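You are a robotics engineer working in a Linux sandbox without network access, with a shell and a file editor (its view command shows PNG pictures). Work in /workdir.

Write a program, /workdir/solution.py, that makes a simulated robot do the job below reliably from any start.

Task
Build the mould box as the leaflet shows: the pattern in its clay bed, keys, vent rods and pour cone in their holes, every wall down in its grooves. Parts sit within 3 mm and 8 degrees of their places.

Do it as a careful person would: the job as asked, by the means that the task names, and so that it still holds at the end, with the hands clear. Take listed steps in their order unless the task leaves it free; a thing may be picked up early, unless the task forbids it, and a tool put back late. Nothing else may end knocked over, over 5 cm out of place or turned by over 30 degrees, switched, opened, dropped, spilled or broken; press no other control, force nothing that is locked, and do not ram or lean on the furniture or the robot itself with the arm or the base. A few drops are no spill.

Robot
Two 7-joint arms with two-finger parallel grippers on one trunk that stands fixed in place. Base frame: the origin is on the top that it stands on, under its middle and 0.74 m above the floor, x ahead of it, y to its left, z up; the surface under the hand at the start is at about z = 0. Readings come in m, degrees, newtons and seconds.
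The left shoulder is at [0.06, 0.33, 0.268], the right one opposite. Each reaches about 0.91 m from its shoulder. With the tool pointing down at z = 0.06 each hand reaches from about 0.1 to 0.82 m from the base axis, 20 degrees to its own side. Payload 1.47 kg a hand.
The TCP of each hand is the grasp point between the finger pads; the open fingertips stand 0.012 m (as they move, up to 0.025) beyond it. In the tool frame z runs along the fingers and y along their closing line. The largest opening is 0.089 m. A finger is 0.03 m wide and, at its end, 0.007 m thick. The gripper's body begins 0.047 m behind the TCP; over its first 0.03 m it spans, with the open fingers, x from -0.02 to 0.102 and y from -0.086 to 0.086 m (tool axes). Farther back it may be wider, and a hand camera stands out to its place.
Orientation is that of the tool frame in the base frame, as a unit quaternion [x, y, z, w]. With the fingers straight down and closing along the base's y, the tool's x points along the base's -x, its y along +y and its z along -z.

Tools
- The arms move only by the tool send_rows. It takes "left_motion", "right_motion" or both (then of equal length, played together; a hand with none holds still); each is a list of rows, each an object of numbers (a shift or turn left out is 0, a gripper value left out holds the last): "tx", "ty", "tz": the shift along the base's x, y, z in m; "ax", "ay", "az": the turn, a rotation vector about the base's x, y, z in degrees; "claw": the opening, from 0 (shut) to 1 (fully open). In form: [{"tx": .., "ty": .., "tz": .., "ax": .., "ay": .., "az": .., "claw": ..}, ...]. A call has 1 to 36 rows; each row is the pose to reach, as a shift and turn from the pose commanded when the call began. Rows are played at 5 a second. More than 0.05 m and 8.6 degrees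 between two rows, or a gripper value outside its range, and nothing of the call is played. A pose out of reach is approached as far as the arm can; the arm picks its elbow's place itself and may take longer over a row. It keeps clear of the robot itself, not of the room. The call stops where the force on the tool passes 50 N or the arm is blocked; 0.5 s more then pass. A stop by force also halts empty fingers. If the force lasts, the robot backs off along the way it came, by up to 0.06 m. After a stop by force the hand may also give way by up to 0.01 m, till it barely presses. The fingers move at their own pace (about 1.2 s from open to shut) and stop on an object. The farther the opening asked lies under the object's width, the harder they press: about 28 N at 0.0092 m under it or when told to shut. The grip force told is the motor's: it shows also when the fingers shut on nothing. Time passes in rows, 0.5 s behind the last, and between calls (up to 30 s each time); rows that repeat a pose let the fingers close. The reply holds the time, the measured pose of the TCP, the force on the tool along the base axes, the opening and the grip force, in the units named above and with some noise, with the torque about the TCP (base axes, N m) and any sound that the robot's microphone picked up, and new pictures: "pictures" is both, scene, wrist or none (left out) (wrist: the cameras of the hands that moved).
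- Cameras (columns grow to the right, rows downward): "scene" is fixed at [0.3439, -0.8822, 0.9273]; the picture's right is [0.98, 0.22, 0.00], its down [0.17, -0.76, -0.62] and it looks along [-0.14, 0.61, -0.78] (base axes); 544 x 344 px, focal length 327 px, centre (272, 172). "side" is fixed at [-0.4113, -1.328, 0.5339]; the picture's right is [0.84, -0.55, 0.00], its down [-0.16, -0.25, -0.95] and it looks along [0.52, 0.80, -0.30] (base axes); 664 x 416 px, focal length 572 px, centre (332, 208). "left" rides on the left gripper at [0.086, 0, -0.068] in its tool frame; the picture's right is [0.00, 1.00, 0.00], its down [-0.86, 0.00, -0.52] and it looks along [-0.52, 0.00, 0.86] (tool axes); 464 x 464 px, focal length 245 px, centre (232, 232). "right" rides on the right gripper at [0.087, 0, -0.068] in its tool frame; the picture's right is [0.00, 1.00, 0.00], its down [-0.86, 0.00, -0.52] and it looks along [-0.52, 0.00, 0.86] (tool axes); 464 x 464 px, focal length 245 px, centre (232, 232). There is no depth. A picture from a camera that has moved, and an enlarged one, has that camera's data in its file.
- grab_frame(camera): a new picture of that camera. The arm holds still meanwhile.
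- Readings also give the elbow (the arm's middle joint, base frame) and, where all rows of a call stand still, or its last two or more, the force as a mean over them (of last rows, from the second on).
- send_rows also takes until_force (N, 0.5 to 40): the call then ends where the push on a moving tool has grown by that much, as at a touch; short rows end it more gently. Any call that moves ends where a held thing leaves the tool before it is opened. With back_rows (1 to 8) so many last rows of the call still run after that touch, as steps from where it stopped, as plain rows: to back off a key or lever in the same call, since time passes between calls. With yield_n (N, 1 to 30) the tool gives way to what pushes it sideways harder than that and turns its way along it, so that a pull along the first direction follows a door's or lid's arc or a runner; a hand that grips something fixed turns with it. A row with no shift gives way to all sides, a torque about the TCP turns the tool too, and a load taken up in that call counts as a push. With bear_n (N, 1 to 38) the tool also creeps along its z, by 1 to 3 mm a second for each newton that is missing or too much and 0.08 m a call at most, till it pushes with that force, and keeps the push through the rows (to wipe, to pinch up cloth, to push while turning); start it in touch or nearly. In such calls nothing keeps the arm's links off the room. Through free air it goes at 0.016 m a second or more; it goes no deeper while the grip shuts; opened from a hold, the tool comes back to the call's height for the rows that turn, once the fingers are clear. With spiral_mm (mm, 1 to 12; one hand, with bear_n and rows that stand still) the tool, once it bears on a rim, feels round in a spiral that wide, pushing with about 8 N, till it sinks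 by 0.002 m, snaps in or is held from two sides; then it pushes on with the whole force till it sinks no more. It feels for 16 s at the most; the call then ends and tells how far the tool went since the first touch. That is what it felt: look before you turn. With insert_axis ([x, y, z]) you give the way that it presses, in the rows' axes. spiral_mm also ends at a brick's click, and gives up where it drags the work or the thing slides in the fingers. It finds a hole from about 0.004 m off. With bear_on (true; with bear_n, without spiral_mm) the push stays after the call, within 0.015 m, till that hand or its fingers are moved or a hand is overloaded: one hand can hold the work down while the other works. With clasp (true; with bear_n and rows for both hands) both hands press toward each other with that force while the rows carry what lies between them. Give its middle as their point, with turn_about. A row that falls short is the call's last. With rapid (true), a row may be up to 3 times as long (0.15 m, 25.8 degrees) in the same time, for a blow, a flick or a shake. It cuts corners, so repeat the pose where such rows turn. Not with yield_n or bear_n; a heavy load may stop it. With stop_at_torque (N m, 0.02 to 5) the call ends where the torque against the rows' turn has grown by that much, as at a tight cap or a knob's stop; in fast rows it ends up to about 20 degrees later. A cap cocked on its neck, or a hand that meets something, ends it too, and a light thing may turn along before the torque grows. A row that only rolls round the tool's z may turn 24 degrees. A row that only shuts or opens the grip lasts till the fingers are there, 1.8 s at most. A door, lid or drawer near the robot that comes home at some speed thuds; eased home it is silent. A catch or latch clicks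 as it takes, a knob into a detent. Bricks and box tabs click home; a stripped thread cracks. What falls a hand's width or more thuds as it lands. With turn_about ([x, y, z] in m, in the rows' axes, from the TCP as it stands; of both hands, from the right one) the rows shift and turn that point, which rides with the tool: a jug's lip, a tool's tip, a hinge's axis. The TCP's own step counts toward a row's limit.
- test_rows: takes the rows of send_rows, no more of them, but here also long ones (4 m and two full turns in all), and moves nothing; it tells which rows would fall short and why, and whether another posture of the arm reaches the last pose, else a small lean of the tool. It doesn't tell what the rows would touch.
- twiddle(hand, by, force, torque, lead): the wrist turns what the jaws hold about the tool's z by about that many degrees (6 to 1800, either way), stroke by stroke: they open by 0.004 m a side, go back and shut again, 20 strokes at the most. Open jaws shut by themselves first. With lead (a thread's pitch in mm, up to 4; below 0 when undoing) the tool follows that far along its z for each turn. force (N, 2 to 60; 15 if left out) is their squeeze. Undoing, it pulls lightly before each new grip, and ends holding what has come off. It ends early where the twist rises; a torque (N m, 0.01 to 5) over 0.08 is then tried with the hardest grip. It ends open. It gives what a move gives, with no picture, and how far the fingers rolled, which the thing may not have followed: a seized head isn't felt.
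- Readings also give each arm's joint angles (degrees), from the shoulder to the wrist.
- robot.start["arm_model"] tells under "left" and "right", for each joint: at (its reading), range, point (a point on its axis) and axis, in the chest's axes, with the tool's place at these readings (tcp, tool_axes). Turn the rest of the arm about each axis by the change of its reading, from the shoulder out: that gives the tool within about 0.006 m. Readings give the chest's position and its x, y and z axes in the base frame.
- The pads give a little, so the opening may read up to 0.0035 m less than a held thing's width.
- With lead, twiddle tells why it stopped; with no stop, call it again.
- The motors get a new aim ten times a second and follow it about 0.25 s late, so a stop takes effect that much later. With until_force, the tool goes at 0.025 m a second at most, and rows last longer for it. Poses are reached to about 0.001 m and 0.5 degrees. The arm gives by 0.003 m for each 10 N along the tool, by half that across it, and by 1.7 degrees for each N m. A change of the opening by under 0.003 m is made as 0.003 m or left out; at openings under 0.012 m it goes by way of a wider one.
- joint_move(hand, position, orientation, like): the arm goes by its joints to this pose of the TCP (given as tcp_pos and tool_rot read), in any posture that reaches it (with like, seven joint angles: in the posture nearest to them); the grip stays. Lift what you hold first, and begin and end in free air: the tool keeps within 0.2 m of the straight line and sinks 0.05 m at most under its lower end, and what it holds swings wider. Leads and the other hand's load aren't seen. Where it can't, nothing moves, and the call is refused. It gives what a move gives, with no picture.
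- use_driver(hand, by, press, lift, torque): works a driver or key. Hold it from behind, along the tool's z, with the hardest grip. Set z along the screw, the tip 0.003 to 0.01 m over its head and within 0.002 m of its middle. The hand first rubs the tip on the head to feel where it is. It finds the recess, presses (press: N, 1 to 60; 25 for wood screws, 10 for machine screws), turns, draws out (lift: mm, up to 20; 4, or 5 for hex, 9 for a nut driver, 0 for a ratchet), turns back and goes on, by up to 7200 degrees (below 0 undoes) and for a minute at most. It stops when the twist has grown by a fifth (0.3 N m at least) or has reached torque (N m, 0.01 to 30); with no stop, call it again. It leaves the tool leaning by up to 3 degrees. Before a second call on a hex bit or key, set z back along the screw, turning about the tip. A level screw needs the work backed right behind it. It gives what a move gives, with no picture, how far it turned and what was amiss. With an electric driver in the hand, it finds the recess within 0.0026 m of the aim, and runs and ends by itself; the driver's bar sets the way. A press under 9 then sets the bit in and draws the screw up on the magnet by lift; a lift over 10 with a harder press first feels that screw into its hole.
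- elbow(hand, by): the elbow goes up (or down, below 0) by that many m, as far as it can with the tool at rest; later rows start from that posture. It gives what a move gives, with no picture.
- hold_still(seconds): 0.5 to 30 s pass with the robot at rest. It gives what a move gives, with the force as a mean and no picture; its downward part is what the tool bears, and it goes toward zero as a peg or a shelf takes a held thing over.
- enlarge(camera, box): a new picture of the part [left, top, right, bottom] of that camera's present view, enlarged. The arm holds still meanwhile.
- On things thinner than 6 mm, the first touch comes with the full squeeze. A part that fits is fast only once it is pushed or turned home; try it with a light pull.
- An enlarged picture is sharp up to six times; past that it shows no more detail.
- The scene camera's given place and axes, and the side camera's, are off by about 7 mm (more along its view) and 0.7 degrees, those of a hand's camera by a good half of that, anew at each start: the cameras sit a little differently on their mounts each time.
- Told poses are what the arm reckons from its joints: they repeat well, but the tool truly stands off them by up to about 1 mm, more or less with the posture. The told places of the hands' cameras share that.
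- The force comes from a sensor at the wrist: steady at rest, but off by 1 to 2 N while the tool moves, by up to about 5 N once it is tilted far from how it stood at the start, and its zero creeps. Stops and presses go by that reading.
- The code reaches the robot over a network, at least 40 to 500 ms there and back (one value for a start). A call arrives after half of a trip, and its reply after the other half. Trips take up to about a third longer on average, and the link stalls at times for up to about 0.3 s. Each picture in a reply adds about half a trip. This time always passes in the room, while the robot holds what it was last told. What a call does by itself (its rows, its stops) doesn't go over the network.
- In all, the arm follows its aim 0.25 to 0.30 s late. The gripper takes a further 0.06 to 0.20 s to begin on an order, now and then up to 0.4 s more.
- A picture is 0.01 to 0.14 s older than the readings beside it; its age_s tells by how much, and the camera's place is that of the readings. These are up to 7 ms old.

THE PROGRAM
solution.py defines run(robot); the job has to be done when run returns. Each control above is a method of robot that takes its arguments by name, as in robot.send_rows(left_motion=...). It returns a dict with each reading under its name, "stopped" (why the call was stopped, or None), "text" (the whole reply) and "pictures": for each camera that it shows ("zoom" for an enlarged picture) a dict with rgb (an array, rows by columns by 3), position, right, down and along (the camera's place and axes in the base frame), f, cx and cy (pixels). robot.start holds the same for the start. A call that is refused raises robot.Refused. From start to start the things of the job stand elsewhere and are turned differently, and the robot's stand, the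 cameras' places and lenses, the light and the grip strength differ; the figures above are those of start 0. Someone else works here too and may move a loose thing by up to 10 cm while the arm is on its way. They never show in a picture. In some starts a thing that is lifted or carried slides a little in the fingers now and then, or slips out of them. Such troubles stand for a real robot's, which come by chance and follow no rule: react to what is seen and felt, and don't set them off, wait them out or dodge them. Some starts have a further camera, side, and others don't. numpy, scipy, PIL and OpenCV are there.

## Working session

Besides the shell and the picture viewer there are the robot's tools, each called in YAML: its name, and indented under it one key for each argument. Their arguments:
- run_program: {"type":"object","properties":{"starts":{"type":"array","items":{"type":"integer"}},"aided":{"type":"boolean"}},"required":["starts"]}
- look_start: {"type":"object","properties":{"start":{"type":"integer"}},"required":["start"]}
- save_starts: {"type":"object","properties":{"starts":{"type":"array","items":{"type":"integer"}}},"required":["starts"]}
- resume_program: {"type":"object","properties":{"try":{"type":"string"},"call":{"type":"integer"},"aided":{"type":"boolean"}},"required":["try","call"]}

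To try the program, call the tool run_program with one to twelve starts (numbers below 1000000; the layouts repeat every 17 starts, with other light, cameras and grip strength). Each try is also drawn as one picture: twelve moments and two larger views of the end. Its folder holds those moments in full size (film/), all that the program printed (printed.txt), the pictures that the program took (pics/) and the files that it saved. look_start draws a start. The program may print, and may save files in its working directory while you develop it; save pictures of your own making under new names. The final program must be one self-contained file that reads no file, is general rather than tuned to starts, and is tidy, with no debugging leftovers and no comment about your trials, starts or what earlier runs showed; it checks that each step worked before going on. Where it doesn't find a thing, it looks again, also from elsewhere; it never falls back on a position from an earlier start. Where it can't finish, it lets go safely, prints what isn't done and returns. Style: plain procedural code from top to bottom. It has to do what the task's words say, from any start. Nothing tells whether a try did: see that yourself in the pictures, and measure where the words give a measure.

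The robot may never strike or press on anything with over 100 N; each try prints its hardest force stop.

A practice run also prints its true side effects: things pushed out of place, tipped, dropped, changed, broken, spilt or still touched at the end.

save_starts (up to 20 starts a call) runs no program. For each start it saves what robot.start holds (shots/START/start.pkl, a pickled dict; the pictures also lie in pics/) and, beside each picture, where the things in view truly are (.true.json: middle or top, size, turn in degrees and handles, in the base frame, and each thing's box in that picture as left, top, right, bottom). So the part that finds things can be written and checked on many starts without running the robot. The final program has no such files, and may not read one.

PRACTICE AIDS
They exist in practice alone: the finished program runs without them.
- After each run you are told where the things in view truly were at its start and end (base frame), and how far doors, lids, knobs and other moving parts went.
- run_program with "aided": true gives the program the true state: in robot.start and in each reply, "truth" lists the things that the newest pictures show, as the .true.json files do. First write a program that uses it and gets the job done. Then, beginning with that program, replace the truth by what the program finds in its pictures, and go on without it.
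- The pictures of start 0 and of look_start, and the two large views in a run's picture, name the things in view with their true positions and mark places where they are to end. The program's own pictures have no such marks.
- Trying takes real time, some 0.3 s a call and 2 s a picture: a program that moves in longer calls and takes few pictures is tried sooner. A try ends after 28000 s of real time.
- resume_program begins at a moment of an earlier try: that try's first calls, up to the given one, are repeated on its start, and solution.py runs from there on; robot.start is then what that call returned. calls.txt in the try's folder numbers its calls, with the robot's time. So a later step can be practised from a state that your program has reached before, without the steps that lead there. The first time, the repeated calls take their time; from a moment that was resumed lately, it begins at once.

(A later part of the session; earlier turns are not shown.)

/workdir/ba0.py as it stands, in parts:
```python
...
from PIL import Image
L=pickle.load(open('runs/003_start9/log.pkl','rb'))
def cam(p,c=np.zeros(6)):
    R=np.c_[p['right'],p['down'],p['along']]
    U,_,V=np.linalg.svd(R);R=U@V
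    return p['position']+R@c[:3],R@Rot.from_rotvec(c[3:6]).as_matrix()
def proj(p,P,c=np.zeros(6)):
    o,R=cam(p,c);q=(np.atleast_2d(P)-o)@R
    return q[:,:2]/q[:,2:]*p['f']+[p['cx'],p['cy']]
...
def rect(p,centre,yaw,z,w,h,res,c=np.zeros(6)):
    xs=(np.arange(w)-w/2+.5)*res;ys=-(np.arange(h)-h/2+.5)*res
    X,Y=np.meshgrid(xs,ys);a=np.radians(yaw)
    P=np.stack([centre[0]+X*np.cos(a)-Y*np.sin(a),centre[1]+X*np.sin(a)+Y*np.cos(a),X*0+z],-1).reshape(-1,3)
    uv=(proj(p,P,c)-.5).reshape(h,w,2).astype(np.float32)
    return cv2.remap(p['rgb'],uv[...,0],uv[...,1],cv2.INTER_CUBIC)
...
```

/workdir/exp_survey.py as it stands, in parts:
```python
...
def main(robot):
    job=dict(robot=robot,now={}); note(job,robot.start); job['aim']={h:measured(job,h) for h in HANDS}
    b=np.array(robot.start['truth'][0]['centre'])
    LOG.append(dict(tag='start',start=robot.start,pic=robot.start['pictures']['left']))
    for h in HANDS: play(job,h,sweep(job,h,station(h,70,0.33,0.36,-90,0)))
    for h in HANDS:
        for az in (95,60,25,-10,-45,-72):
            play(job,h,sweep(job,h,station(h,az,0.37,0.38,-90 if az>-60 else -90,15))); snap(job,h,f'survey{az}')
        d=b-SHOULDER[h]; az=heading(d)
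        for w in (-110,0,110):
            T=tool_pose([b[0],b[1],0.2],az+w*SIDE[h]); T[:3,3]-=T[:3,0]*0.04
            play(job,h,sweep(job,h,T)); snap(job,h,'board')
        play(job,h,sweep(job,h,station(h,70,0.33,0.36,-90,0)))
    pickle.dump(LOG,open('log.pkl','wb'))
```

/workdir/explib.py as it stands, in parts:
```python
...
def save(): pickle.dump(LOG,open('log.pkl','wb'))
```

View /workdir/view/s.png

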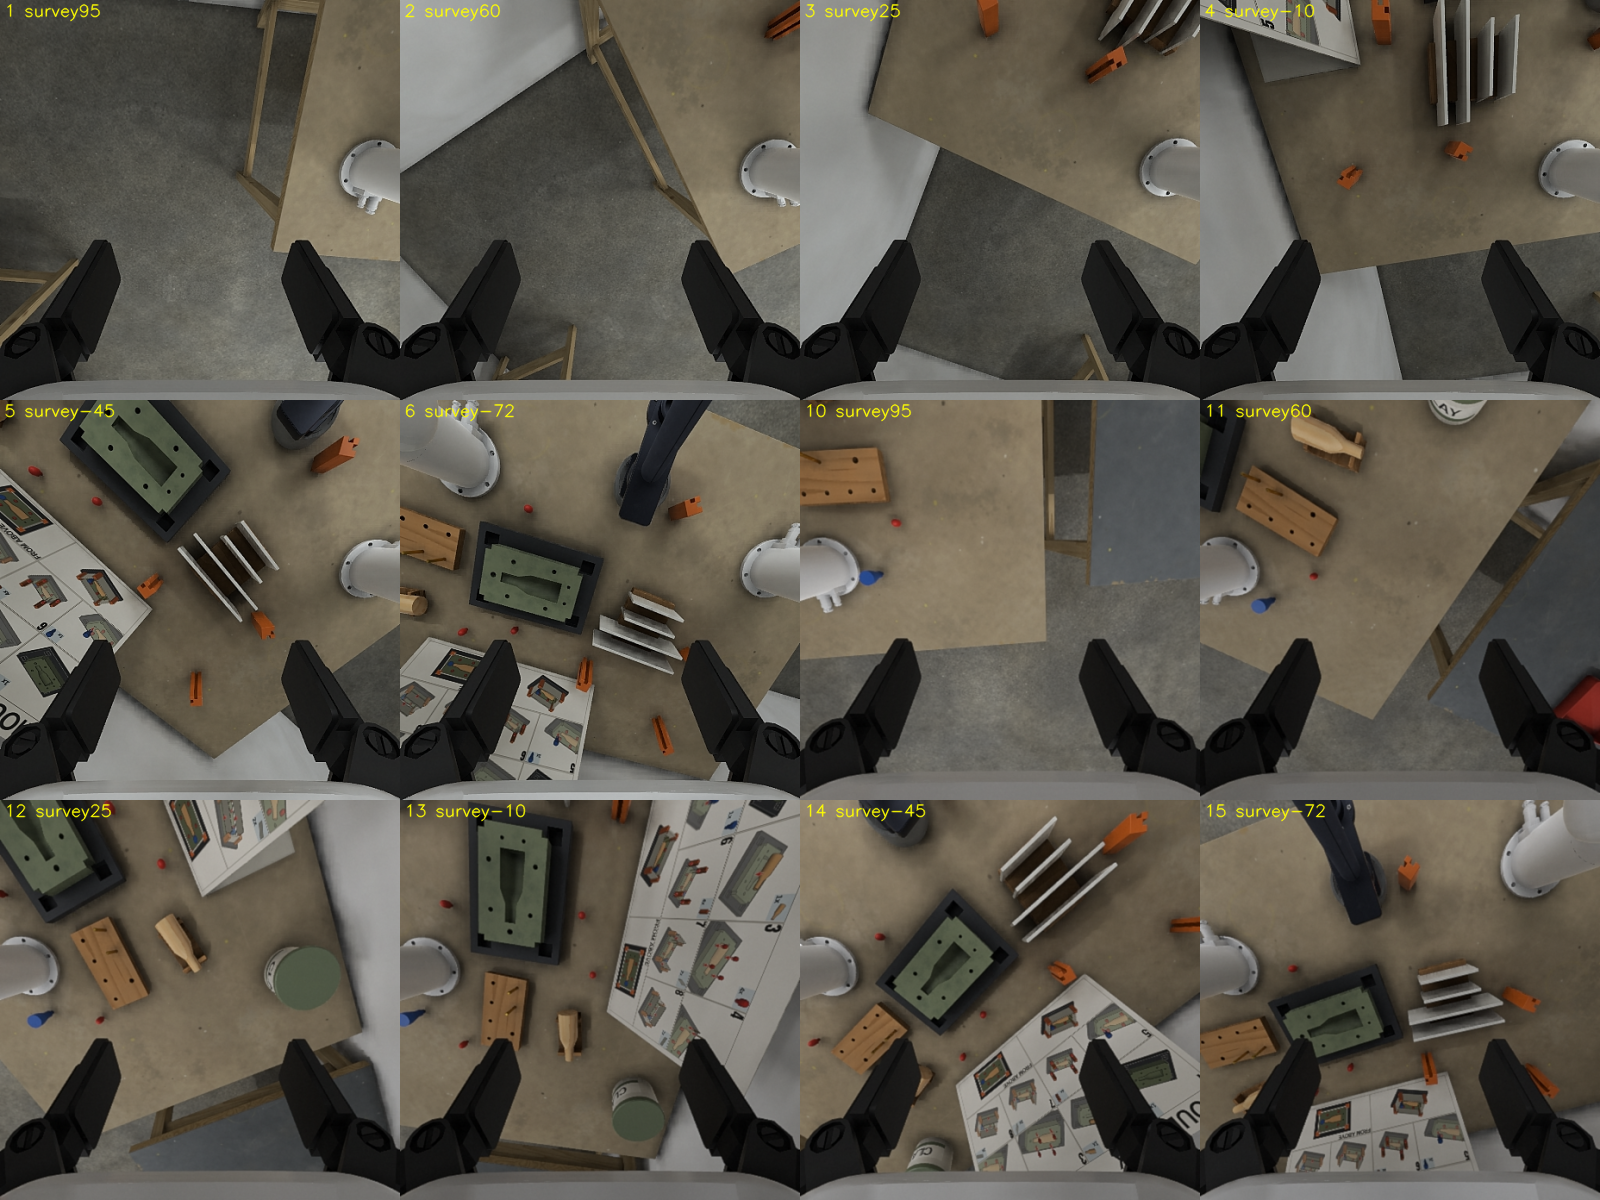

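```bash
cd /workdir; sed -i 's/(95,60,25,-10,-45,-72)/(70,30,-10,-45,-72)/' exp_survey.py; cat src/a_head.py exp_survey.py > solution.py
```

```text
(no output)
```

run_program:
  starts: [17,18,20,25,27,29]
  aided: true

```text
start 17: the program ran to its end; ended at 69 s after 39 calls; force stops 0; side effects: none; picture: runs/009_start17/film.png
truly, at the start (base frame, m): moulding board middle [0.277, -0.216, 0.026], turned -41.0 degrees; small bottle pattern middle [0.39, -0.444, 0.028], turned -174.0 degrees; mould key middle [0.451, -0.451, 0.015], turned -174.0 degrees; mould key middle [0.395, -0.602, 0.015], turned -19.0 degrees; mould key middle [0.02, -0.433, 0.015], turned -48.0 degrees; mould key middle [0.167, -0.527, 0.015], turned 87.0 degrees; vent rod middle [0.296, -0.41, 0.036], turned -90.0 degrees; vent rod middle [0.296, -0.455, 0.036], turned -90.0 degrees; pour cone middle [0.131, -0.439, 0.029], turned 47.0 degrees; corner post middle [0.37, 0.265, 0.044], turned 113.0 degrees; corner post middle [0.397, 0.171, 0.044], turned -152.0 degrees; corner post middle [0.461, 0.138, 0.044], turned 91.0 degrees; corner post middle [0.387, 0.077, 0.044], turned 9.0 degrees; short box wall middle [0.113, 0.085, 0.042], turned -113.0 degrees; short box wall middle [0.148, 0.07, 0.042], turned -113.0 degrees; long box wall middle [0.183, 0.055, 0.042], turned -113.0 degrees
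truly, at the end (base frame, m): moulding board middle [0.277, -0.216, 0.026], turned -41.0 degrees; small bottle pattern middle [0.39, -0.444, 0.028], turned -174.0 degrees; mould key middle [0.451, -0.451, 0.015], turned -174.0 degrees; mould key middle [0.395, -0.602, 0.015], turned -19.0 degrees; mould key middle [0.02, -0.433, 0.015], turned -48.0 degrees; mould key middle [0.167, -0.527, 0.015], turned 87.0 degrees; vent rod middle [0.296, -0.41, 0.036], turned -90.0 degrees; vent rod middle [0.296, -0.455, 0.036], turned -90.0 degrees; pour cone middle [0.131, -0.439, 0.029], turned 47.0 degrees; corner post middle [0.37, 0.265, 0.044], turned 113.0 degrees; corner post middle [0.397, 0.171, 0.044], turned -152.0 degrees; corner post middle [0.461, 0.138, 0.044], turned 91.0 degrees; corner post middle [0.387, 0.077, 0.044], turned 9.0 degrees; short box wall middle [0.113, 0.085, 0.042], turned -113.0 degrees; short box wall middle [0.148, 0.07, 0.042], turned -113.0 degrees; long box wall middle [0.183, 0.055, 0.042], turned -113.0 degrees

start 18: the program ran to its end; ended at 62 s after 40 calls; force stops 0; side effects: none; picture: runs/009_start18/film.png
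truly, at the start (base frame, m): moulding board middle [0.357, -0.042, 0.026], turned -88.0 degrees; small bottle pattern middle [0.395, -0.326, 0.028], turned 165.0 degrees; mould key middle [0.313, -0.393, 0.007], turned -111.0 degrees; mould key middle [0.427, -0.472, 0.015], turned -70.0 degrees; mould key middle [0.379, -0.204, 0.015], turned -146.0 degrees; mould key middle [0.149, -0.136, 0.015], turned 155.0 degrees; vent rod middle [0.292, -0.295, 0.036], turned -103.0 degrees; vent rod middle [0.281, -0.339, 0.036], turned -103.0 degrees; pour cone middle [0.346, -0.443, 0.029], turned -175.0 degrees; corner post middle [0.514, 0.248, 0.044], turned 0.0 degrees; corner post middle [0.225, 0.008, 0.044], turned 93.0 degrees; corner post middle [0.354, 0.397, 0.044], turned -159.0 degrees; corner post middle [0.57, 0.332, 0.044], turned 93.0 degrees; short box wall middle [0.186, 0.232, 0.042], turned -68.0 degrees; short box wall middle [0.222, 0.246, 0.042], turned -68.0 degrees; long box wall middle [0.257, 0.261, 0.042], turned -68.0 degrees
truly, at the end (base frame, m): moulding board middle [0.357, -0.042, 0.026], turned -88.0 degrees; small bottle pattern middle [0.395, -0.326, 0.028], turned 165.0 degrees; mould key middle [0.313, -0.393, 0.007], turned -111.0 degrees; mould key middle [0.427, -0.472, 0.015], turned -70.0 degrees; mould key middle [0.379, -0.204, 0.015], turned -146.0 degrees; mould key middle [0.149, -0.136, 0.015], turned 155.0 degrees; vent rod middle [0.292, -0.295, 0.036], turned -103.0 degrees; vent rod middle [0.281, -0.339, 0.036], turned -103.0 degrees; pour cone middle [0.346, -0.443, 0.029], turned -175.0 degrees; corner post middle [0.514, 0.248, 0.044], turned 0.0 degrees; corner post middle [0.225, 0.008, 0.044], turned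 93.0 degrees; corner post middle [0.354, 0.397, 0.044], turned -159.0 degrees; corner post middle [0.57, 0.332, 0.044], turned 93.0 degrees; short box wall middle [0.186, 0.232, 0.042], turned -68.0 degrees; short box wall middle [0.222, 0.246, 0.042], turned -68.0 degrees; long box wall middle [0.257, 0.261, 0.042], turned -68.0 degrees

start 20: the program ran to its end; ended at 66 s after 39 calls; force stops 0; side effects: none; picture: runs/009_start20/film.png
truly, at the start (base frame, m): moulding board middle [0.337, -0.175, 0.026], turned -88.0 degrees; small bottle pattern middle [0.433, -0.383, 0.028], turned -171.0 degrees; mould key middle [0.203, -0.293, 0.015], turned 95.0 degrees; mould key middle [0.484, -0.154, 0.015], turned -25.0 degrees; mould key middle [0.133, -0.4, 0.015], turned -53.0 degrees; mould key middle [0.431, -0.523, 0.015], turned -83.0 degrees; vent rod middle [0.346, -0.36, 0.036], turned -90.0 degrees; vent rod middle [0.346, -0.405, 0.036], turned -90.0 degrees; pour cone middle [0.512, -0.361, 0.029], turned 115.0 degrees; corner post middle [0.513, -0.104, 0.044], turned -58.0 degrees; corner post middle [0.127, -0.122, 0.044], turned 88.0 degrees; corner post middle [0.462, 0.227, 0.044], turned 175.0 degrees; corner post middle [0.52, -0.026, 0.044], turned 102.0 degrees; short box wall middle [0.205, 0.114, 0.042], turned -115.0 degrees; short box wall middle [0.24, 0.098, 0.042], turned -115.0 degrees; long box wall middle [0.274, 0.082, 0.042], turned -115.0 degrees
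truly, at the end (base frame, m): moulding board middle [0.337, -0.175, 0.026], turned -88.0 degrees; small bottle pattern middle [0.433, -0.383, 0.028], turned -171.0 degrees; mould key middle [0.203, -0.293, 0.015], turned 95.0 degrees; mould key middle [0.484, -0.154, 0.015], turned -25.0 degrees; mould key middle [0.133, -0.4, 0.015], turned -53.0 degrees; mould key middle [0.431, -0.523, 0.015], turned -83.0 degrees; vent rod middle [0.346, -0.36, 0.036], turned -90.0 degrees; vent rod middle [0.346, -0.405, 0.036], turned -90.0 degrees; pour cone middle [0.512, -0.361, 0.029], turned 115.0 degrees; corner post middle [0.513, -0.104, 0.044], turned -58.0 degrees; corner post middle [0.127, -0.122, 0.044], turned 88.0 degrees; corner post middle [0.462, 0.227, 0.044], turned 175.0 degrees; corner post middle [0.52, -0.026, 0.044], turned 102.0 degrees; short box wall middle [0.205, 0.114, 0.042], turned -115.0 degrees; short box wall middle [0.24, 0.098, 0.042], turned -115.0 degrees; long box wall middle [0.274, 0.082, 0.042], turned -115.0 degrees

start 25: the program ran to its end; ended at 67 s after 39 calls; force stops 0; side effects: none; picture: runs/009_start25/film.png
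truly, at the start (base frame, m): moulding board middle [0.343, 0.072, 0.026], turned -79.0 degrees; small bottle pattern middle [0.497, -0.205, 0.028], turned -179.0 degrees; mould key middle [0.237, -0.21, 0.015], turned 81.0 degrees; mould key middle [0.109, -0.189, 0.015], turned -104.0 degrees; mould key middle [0.215, -0.099, 0.015], turned 173.0 degrees; mould key middle [0.198, -0.192, 0.015], turned -127.0 degrees; vent rod middle [0.362, -0.154, 0.036], turned -92.0 degrees; vent rod middle [0.361, -0.199, 0.036], turned -92.0 degrees; pour cone middle [0.24, -0.413, 0.029], turned 57.0 degrees; corner post middle [0.389, 0.471, 0.044], turned 153.0 degrees; corner post middle [0.508, 0.083, 0.044], turned -98.0 degrees; corner post middle [0.659, 0.333, 0.044], turned 17.0 degrees; corner post middle [0.487, 0.264, 0.044], turned -89.0 degrees; short box wall middle [0.185, 0.312, 0.042], turned -67.0 degrees; short box wall middle [0.22, 0.327, 0.042], turned -67.0 degrees; long box wall middle [0.255, 0.342, 0.042], turned -67.0 degrees
truly, at the end (base frame, m): moulding board middle [0.343, 0.072, 0.026], turned -79.0 degrees; small bottle pattern middle [0.497, -0.205, 0.028], turned -179.0 degrees; mould key middle [0.237, -0.21, 0.015], turned 81.0 degrees; mould key middle [0.109, -0.189, 0.015], turned -104.0 degrees; mould key middle [0.215, -0.099, 0.015], turned 173.0 degrees; mould key middle [0.198, -0.192, 0.015], turned -127.0 degrees; vent rod middle [0.362, -0.154, 0.036], turned -92.0 degrees; vent rod middle [0.361, -0.199, 0.036], turned -92.0 degrees; pour cone middle [0.24, -0.413, 0.029], turned 57.0 degrees; corner post middle [0.389, 0.471, 0.044], turned 153.0 degrees; corner post middle [0.508, 0.083, 0.044], turned -98.0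 degrees; corner post middle [0.659, 0.333, 0.044], turned 17.0 degrees; corner post middle [0.487, 0.264, 0.044], turned -89.0 degrees; short box wall middle [0.185, 0.312, 0.042], turned -67.0 degrees; short box wall middle [0.22, 0.327, 0.042], turned -67.0 degrees; long box wall middle [0.255, 0.342, 0.042], turned -67.0 degrees

start 27: the program ran to its end; ended at 80 s after 39 calls; force stops 0; side effects: none; picture: runs/009_start27/film.png
truly, at the start (base frame, m): moulding board middle [0.358, -0.219, 0.026], turned 92.0 degrees; small bottle pattern middle [0.489, -0.442, 0.028], turned -165.0 degrees; mould key middle [0.233, -0.347, 0.015], turned 28.0 degrees; mould key middle [0.426, -0.447, 0.015], turned 178.0 degrees; mould key middle [0.401, -0.511, 0.015], turned 95.0 degrees; mould key middle [0.491, -0.271, 0.015], turned -92.0 degrees; vent rod middle [0.341, -0.407, 0.036], turned -95.0 degrees; vent rod middle [0.337, -0.452, 0.036], turned -95.0 degrees; pour cone middle [0.197, -0.162, 0.029], turned 77.0 degrees; corner post middle [0.465, 0.198, 0.044], turned -97.0 degrees; corner post middle [0.293, -0.012, 0.044], turned 168.0 degrees; corner post middle [0.505, -0.194, 0.044], turned -172.0 degrees; corner post middle [0.564, 0.179, 0.044], turned -173.0 degrees; short box wall middle [0.39, 0.043, 0.042], turned -83.0 degrees; short box wall middle [0.427, 0.048, 0.042], turned -83.0 degrees; long box wall middle [0.465, 0.052, 0.042], turned -83.0 degrees
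truly, at the end (base frame, m): moulding board middle [0.358, -0.219, 0.026], turned 92.0 degrees; small bottle pattern middle [0.489, -0.442, 0.028], turned -165.0 degrees; mould key middle [0.233, -0.347, 0.015], turned 28.0 degrees; mould key middle [0.426, -0.447, 0.015], turned 178.0 degrees; mould key middle [0.401, -0.511, 0.015], turned 95.0 degrees; mould key middle [0.491, -0.271, 0.015], turned -92.0 degrees; vent rod middle [0.341, -0.407, 0.036], turned -95.0 degrees; vent rod middle [0.337, -0.452, 0.036], turned -95.0 degrees; pour cone middle [0.197, -0.162, 0.029], turned 77.0 degrees; corner post middle [0.465, 0.198, 0.044], turned -97.0 degrees; corner post middle [0.293, -0.012, 0.044], turned 168.0 degrees; corner post middle [0.505, -0.194, 0.044], turned -172.0 degrees; corner post middle [0.564, 0.179, 0.044], turned -173.0 degrees; short box wall middle [0.39, 0.043, 0.042], turned -83.0 degrees; short box wall middle [0.427, 0.048, 0.042], turned -83.0 degrees; long box wall middle [0.465, 0.052, 0.042], turned -83.0 degrees

start 29: the program ran to its end; ended at 66 s after 39 calls; force stops 0; side effects: none; picture: runs/009_start29/film.png
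truly, at the start (base frame, m): moulding board middle [0.191, -0.117, 0.026], turned -71.0 degrees; small bottle pattern middle [0.498, -0.422, 0.028], turned 168.0 degrees; mould key middle [0.221, -0.551, 0.015], turned -42.0 degrees; mould key middle [0.499, -0.234, 0.015], turned 15.0 degrees; mould key middle [0.289, -0.542, 0.015], turned 110.0 degrees; mould key middle [0.152, -0.493, 0.015], turned -133.0 degrees; vent rod middle [0.335, -0.358, 0.036], turned -92.0 degrees; vent rod middle [0.333, -0.403, 0.036], turned -92.0 degrees; pour cone middle [0.117, -0.403, 0.029], turned -157.0 degrees; corner post middle [0.412, -0.344, 0.044], turned -118.0 degrees; corner post middle [0.442, -0.107, 0.044], turned -4.0 degrees; corner post middle [0.42, -0.027, 0.044], turned 6.0 degrees; corner post middle [0.588, 0.189, 0.044], turned -161.0 degrees; short box wall middle [0.296, 0.139, 0.042], turned -95.0 degrees; short box wall middle [0.334, 0.135, 0.042], turned -95.0 degrees; long box wall middle [0.372, 0.132, 0.042], turned -95.0 degrees
truly, at the end (base frame, m): moulding board middle [0.191, -0.117, 0.026], turned -71.0 degrees; small bottle pattern middle [0.498, -0.422, 0.028], turned 168.0 degrees; mould key middle [0.221, -0.551, 0.015], turned -42.0 degrees; mould key middle [0.499, -0.234, 0.015], turned 15.0 degrees; mould key middle [0.289, -0.542, 0.015], turned 110.0 degrees; mould key middle [0.152, -0.493, 0.015], turned -133.0 degrees; vent rod middle [0.335, -0.358, 0.036], turned -92.0 degrees; vent rod middle [0.333, -0.403, 0.036], turned -92.0 degrees; pour cone middle [0.117, -0.403, 0.029], turned -157.0 degrees; corner post middle [0.412, -0.344, 0.044], turned -118.0 degrees; corner post middle [0.442, -0.107, 0.044],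 turned -4.0 degrees; corner post middle [0.42, -0.027, 0.044], turned 6.0 degrees; corner post middle [0.588, 0.189, 0.044], turned -161.0 degrees; short box wall middle [0.296, 0.139, 0.042], turned -95.0 degrees; short box wall middle [0.334, 0.135, 0.042], turned -95.0 degrees; long box wall middle [0.372, 0.132, 0.042], turned -95.0 degrees
```

```bash
cd /workdir; cat > mosaic.py <<'E'
from ba0 import proj
import pickle,glob,numpy as np,cv2
from PIL import Image
out=[]
for d in sorted(glob.glob('runs/009_*')):
    L=pickle.load(open(d+'/log.pkl','rb'))
    xs=np.arange(-0.25,0.95,0.003);ys=np.arange(0.7,-0.9,-0.003)
    X,Y=np.meshgrid(xs,ys);P=np.stack([X,Y,X*0],-1).reshape(-1,3)
    best=np.full(X.shape,9.);img=np.zeros(X.shape+(3,),np.uint8)
    for l in L:
        if not l['tag'].startswith('survey'): continue
        p=l['pic'];uv=proj(p,P).reshape(X.shape+(2,)).astype(np.float32)
        ok=(uv[...,0]>0)&(uv[...,0]<463)&(uv[...,1]>0)&((uv[...,1]<270)|((uv[...,1]<430)&(abs(uv[...,0]-232)<90)))&(((P-p['position'])@p['along']).reshape(X.shape)>0)
        dd=np.hypot(X-p['position'][0],Y-p['position'][1]);m=ok&(dd<best);best[m]=dd[m]
        img[m]=cv2.remap(p['rgb'],uv[...,0],uv[...,1],cv2.INTER_LINEAR)[m]
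    img=np.clip(img*1.3,0,255).astype(np.uint8)
    for x in np.arange(-.2,.91,.1):
        for y in np.arange(-.8,.61,.1): cv2.circle(img,(int((x+.25)/.003),int((.7-y)/.003)),1,(0,255,255) if abs(x-.5)>.01 else (255,0,255),-1)
    cv2.putText(img,d[9:],(4,16),0,.6,(255,255,0),1);out.append(img)
Image.fromarray(np.vstack([np.hstack(out[:3]),np.hstack(out[3:6])])).save('view/s.png')
E
python3 mosaic.py; cat runs/009*/printed.txt
```

```text
(no output)
```

View /workdir/view/s.png

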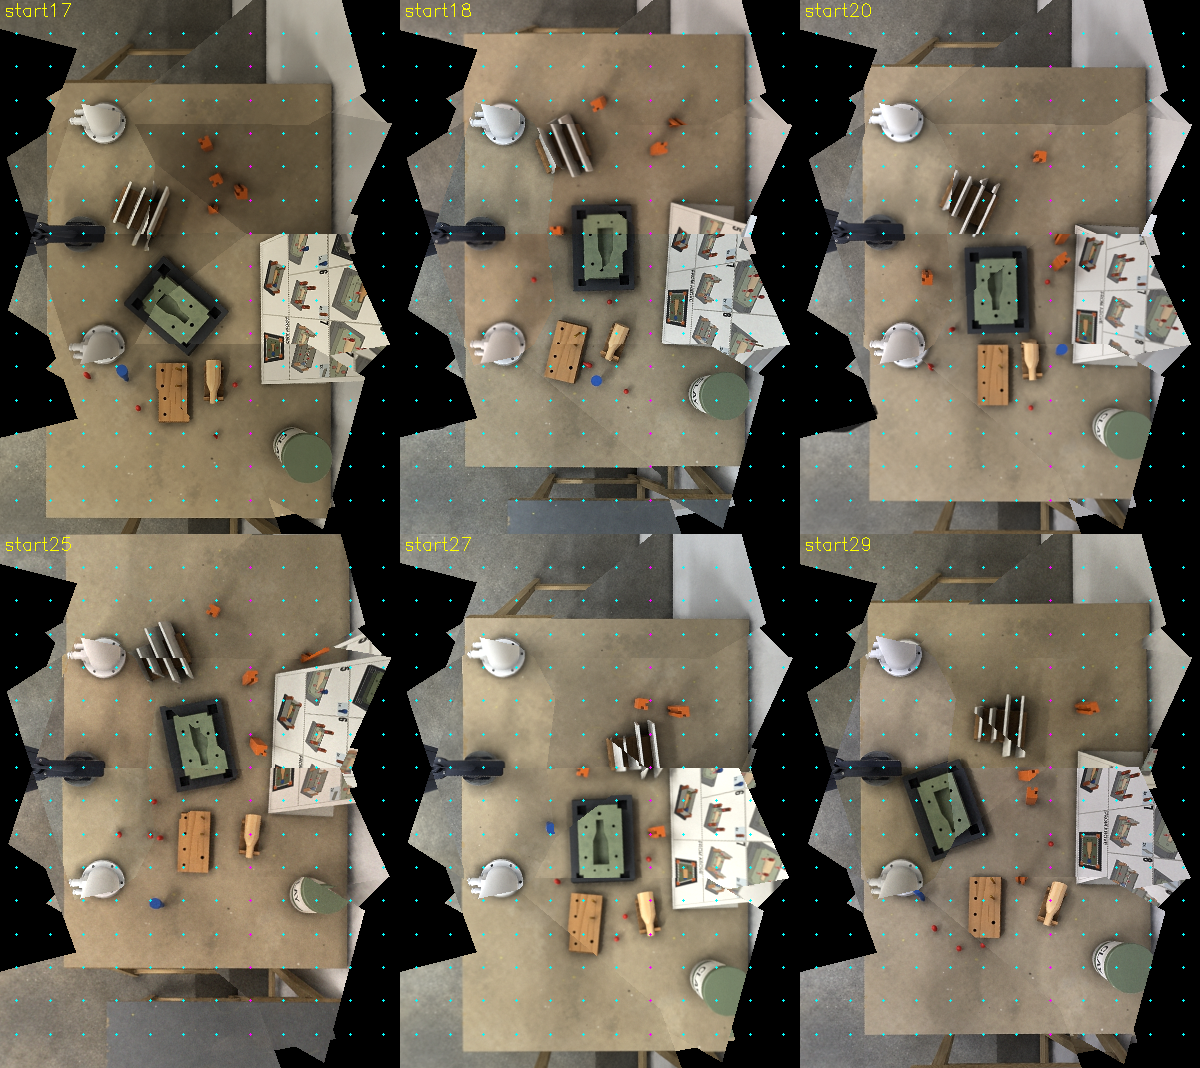

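```bash
cd /workdir
cat > colstat.py <<'E'
from ba0 import proj
import pickle,glob,numpy as np,cv2
S={}
for d in sorted(glob.glob('runs/00[89]_*')):
    L=pickle.load(open(d+'/log.pkl','rb'));T=L[0]['start']['truth']
    for l in L[1:]:
        p=l['pic'];im=cv2.GaussianBlur(p['rgb'].astype(np.float32),(0,0),.7)
        lg=np.stack([np.log((im[...,0]+3)/(im[...,1]+3)),np.log((im[...,1]+3)/(im[...,2]+3)),np.log(im[...,1]+3)],-1)
        tb=(abs(lg[...,0]-.12)<.1)&(abs(lg[...,1]-.22)<.13)&(im[...,1]>40)
        if tb.mean()<.08: continue
        t=np.median(lg[tb],0);S.setdefault('table',[]).append(t)
        for th in T:
            c=np.array(th['centre']);n=th['name']
            pts={n:c+[0,0,th['foot_top_z'][1]-c[2]-.004]}
            a=np.radians(th['yaw']);ex=np.array([np.cos(a),np.sin(a),0]);ey=np.array([-ex[1],ex[0],0])
            if 'board' in n: pts={'clay':c+ey*.04+[0,0,.026],'plate':c+ey*.078-[0,0,.004]}
            if 'rod' in n: pts={'block':c-ey*.03-[0,0,.012]}
            if 'wall' in n: continue
            for k,q in pts.items():
                u,v=proj(p,q)[0]
                if 5<u<459 and 5<v<260 and (q-p['position'])@p['along']>0: S.setdefault(k,[]).append(lg[int(v),int(u)]-t)
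for k,v in S.items(): print(f'{k:22s}',len(v),*[np.round(np.percentile(np.array(v)[:,i],[3,20,50,80,97]),2) for i in range(3)])
E
python3 colstat.py
cat > meas2.py <<'E'
from ba0 import *
cR,cc,ang=pickle.load(open('cal9.pkl','rb'))
cL=np.array([1.719,0.727,4.654,1.841,3.742,-3.716])/1000
def grid(im,step):
    h,w=im.shape[:2]
    for x in range(w//2%step,w,step):
        for y in range(h//2%step,h,step): cv2.circle(im,(x,y),1,(0,255,255),-1)
    return im
a=grid(rect(L[38]['pic'],[0.457,-0.282],-157+90,0.028,800,400,0.0002,cR),50)
b=grid(rect(L[41]['pic'],[0.358,0.12],145,0.088,400,400,0.0001,cL),50)
c=grid(rect(L[10]['pic'],cc+np.array([[np.cos(np.radians(ang)),-np.sin(np.radians(ang))],[np.sin(np.radians(ang)),np.cos(np.radians(ang))]])@[0.1,-0.062],ang,0.022,400,400,0.0001,cR),50)
d=grid(rect(L[17]['pic'],[0.30,-0.36],-89,0.024,600,400,0.0004,cR),25)
e=grid(rect(L[49]['pic'],[0.365,0.246],-58,0.03,500,400,0.0005,cL),20)
f=grid(rect(L[49]['pic'],[0.365,0.246],-58,0.078,500,400,0.0005,cL),20)
Image.fromarray(np.vstack([np.hstack([a,b,c]),np.hstack([d,e,f])])).save('view/s.png')
E
python3 meas2.py
```

```text
table                  114 [0.07 0.09 0.1  0.12 0.15] [0.14 0.17 0.2  0.23 0.28] [4.32 4.46 4.55 4.63 4.76]
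corner post            68 [0.42 0.58 0.61 0.62 0.75] [0.2  0.57 0.65 0.72 0.95] [-0.97 -0.31 -0.23 -0.17  0.04]
clay                   70 [-0.2  -0.19 -0.18 -0.17 -0.17] [0.01 0.03 0.03 0.04 0.05] [-0.12 -0.02  0.03  0.06  0.15]
plate                  70 [-0.18 -0.14 -0.12 -0.1  -0.07] [-0.27 -0.24 -0.22 -0.21 -0.18] [-1.51 -1.36 -1.24 -1.03 -0.7 ]
mould key              115 [-0.    0.6   0.97  1.1   1.21] [-0.1  -0.06 -0.02  0.    0.05] [-1.31 -1.08 -0.8  -0.51  0.06]
block                  75 [0.19 0.2  0.22 0.23 0.25] [0.23 0.25 0.27 0.29 0.32] [-0.23 -0.13 -0.03  0.05  0.12]
pour cone              22 [-0.73 -0.7  -0.64 -0.37 -0.31] [-0.85 -0.84 -0.8  -0.62 -0.59] [-0.56 -0.51 -0.41 -0.09  0.  ]
small bottle pattern   16 [0.06 0.07 0.09 0.09 0.13] [0.09 0.1  0.12 0.13 0.15] [0.13 0.26 0.35 0.4  0.47]
```

View /workdir/view/s.png

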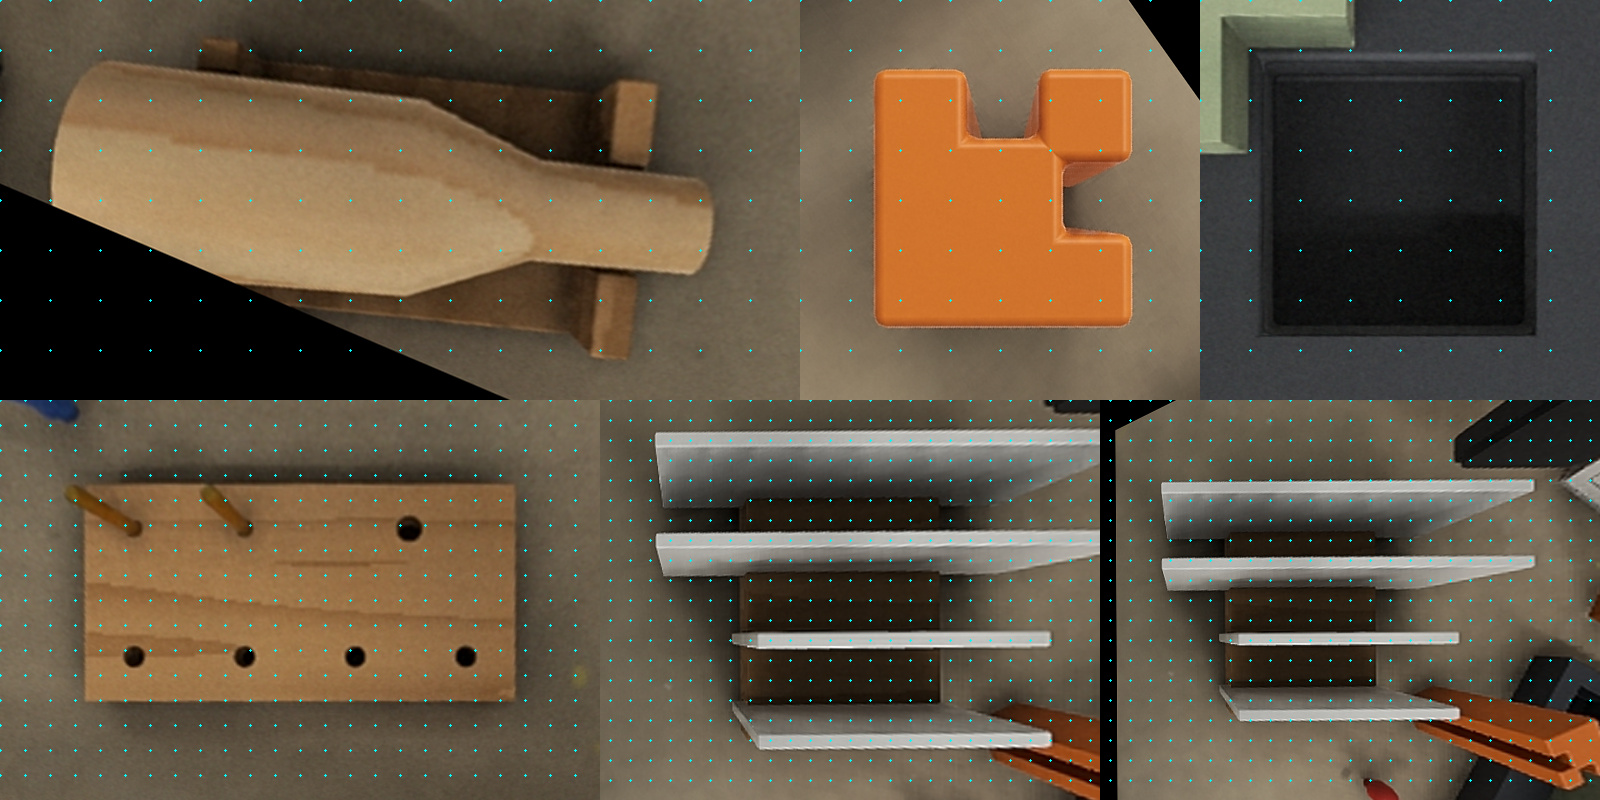

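```bash
cd /workdir
cat > meas3.py <<'E'
from ba0 import *
out=[]
def draw(im,p,segs,col,s,off):
    for a,b in segs:
        u=(proj(p,[a,b])-off)*s; cv2.line(im,tuple(u[0].astype(int)),tuple(u[1].astype(int)),col,1,cv2.LINE_AA)
def boxe(lo,hi):
    import itertools
    c=np.array(list(itertools.product(*zip(lo,hi))));return [(c[i],c[j]) for i in range(8) for j in range(i) if (c[i]!=c[j]).sum()==1]
for s,cam_,h in ((0,'side','right'),(2,'scene','right'),(5,'scene','left'),(2,'side','right')):
    d=pickle.load(open(f'shots/{s}/start.pkl','rb'));p=d['pictures'][cam_]
    t=np.array(d[h+'_tcp_pos']);R=Rot.from_quat(d[h+'_tool_rot']).as_matrix()
    c=proj(p,t+[0,0,.08])[0];off=np.clip(c-100,0,np.array(p['rgb'].shape[1::-1])-200).astype(int)
    im=cv2.resize(p['rgb'][off[1]:off[1]+200,off[0]:off[0]+200],None,fx=2,fy=2,interpolation=cv2.INTER_CUBIC)
    im=(255*(im/255)**.7).astype(np.uint8)
    draw(im,p,[(t+R@a,t+R@b) for a,b in boxe([-.02,-.086,-.077],[.102,.086,-.047])],(0,255,0),2,off)
    out.append(im)
top=np.hstack(out)
out=[]
for s in (0,2,3,5):
    d=pickle.load(open(f'shots/{s}/start.pkl','rb'));out.append(cv2.resize(d['pictures']['side']['rgb'],(800,501)))
Image.fromarray(np.vstack([top,np.hstack(out[1:3])])).save('view/s.png')
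E
python3 meas3.py
```

```text
(no output)
```

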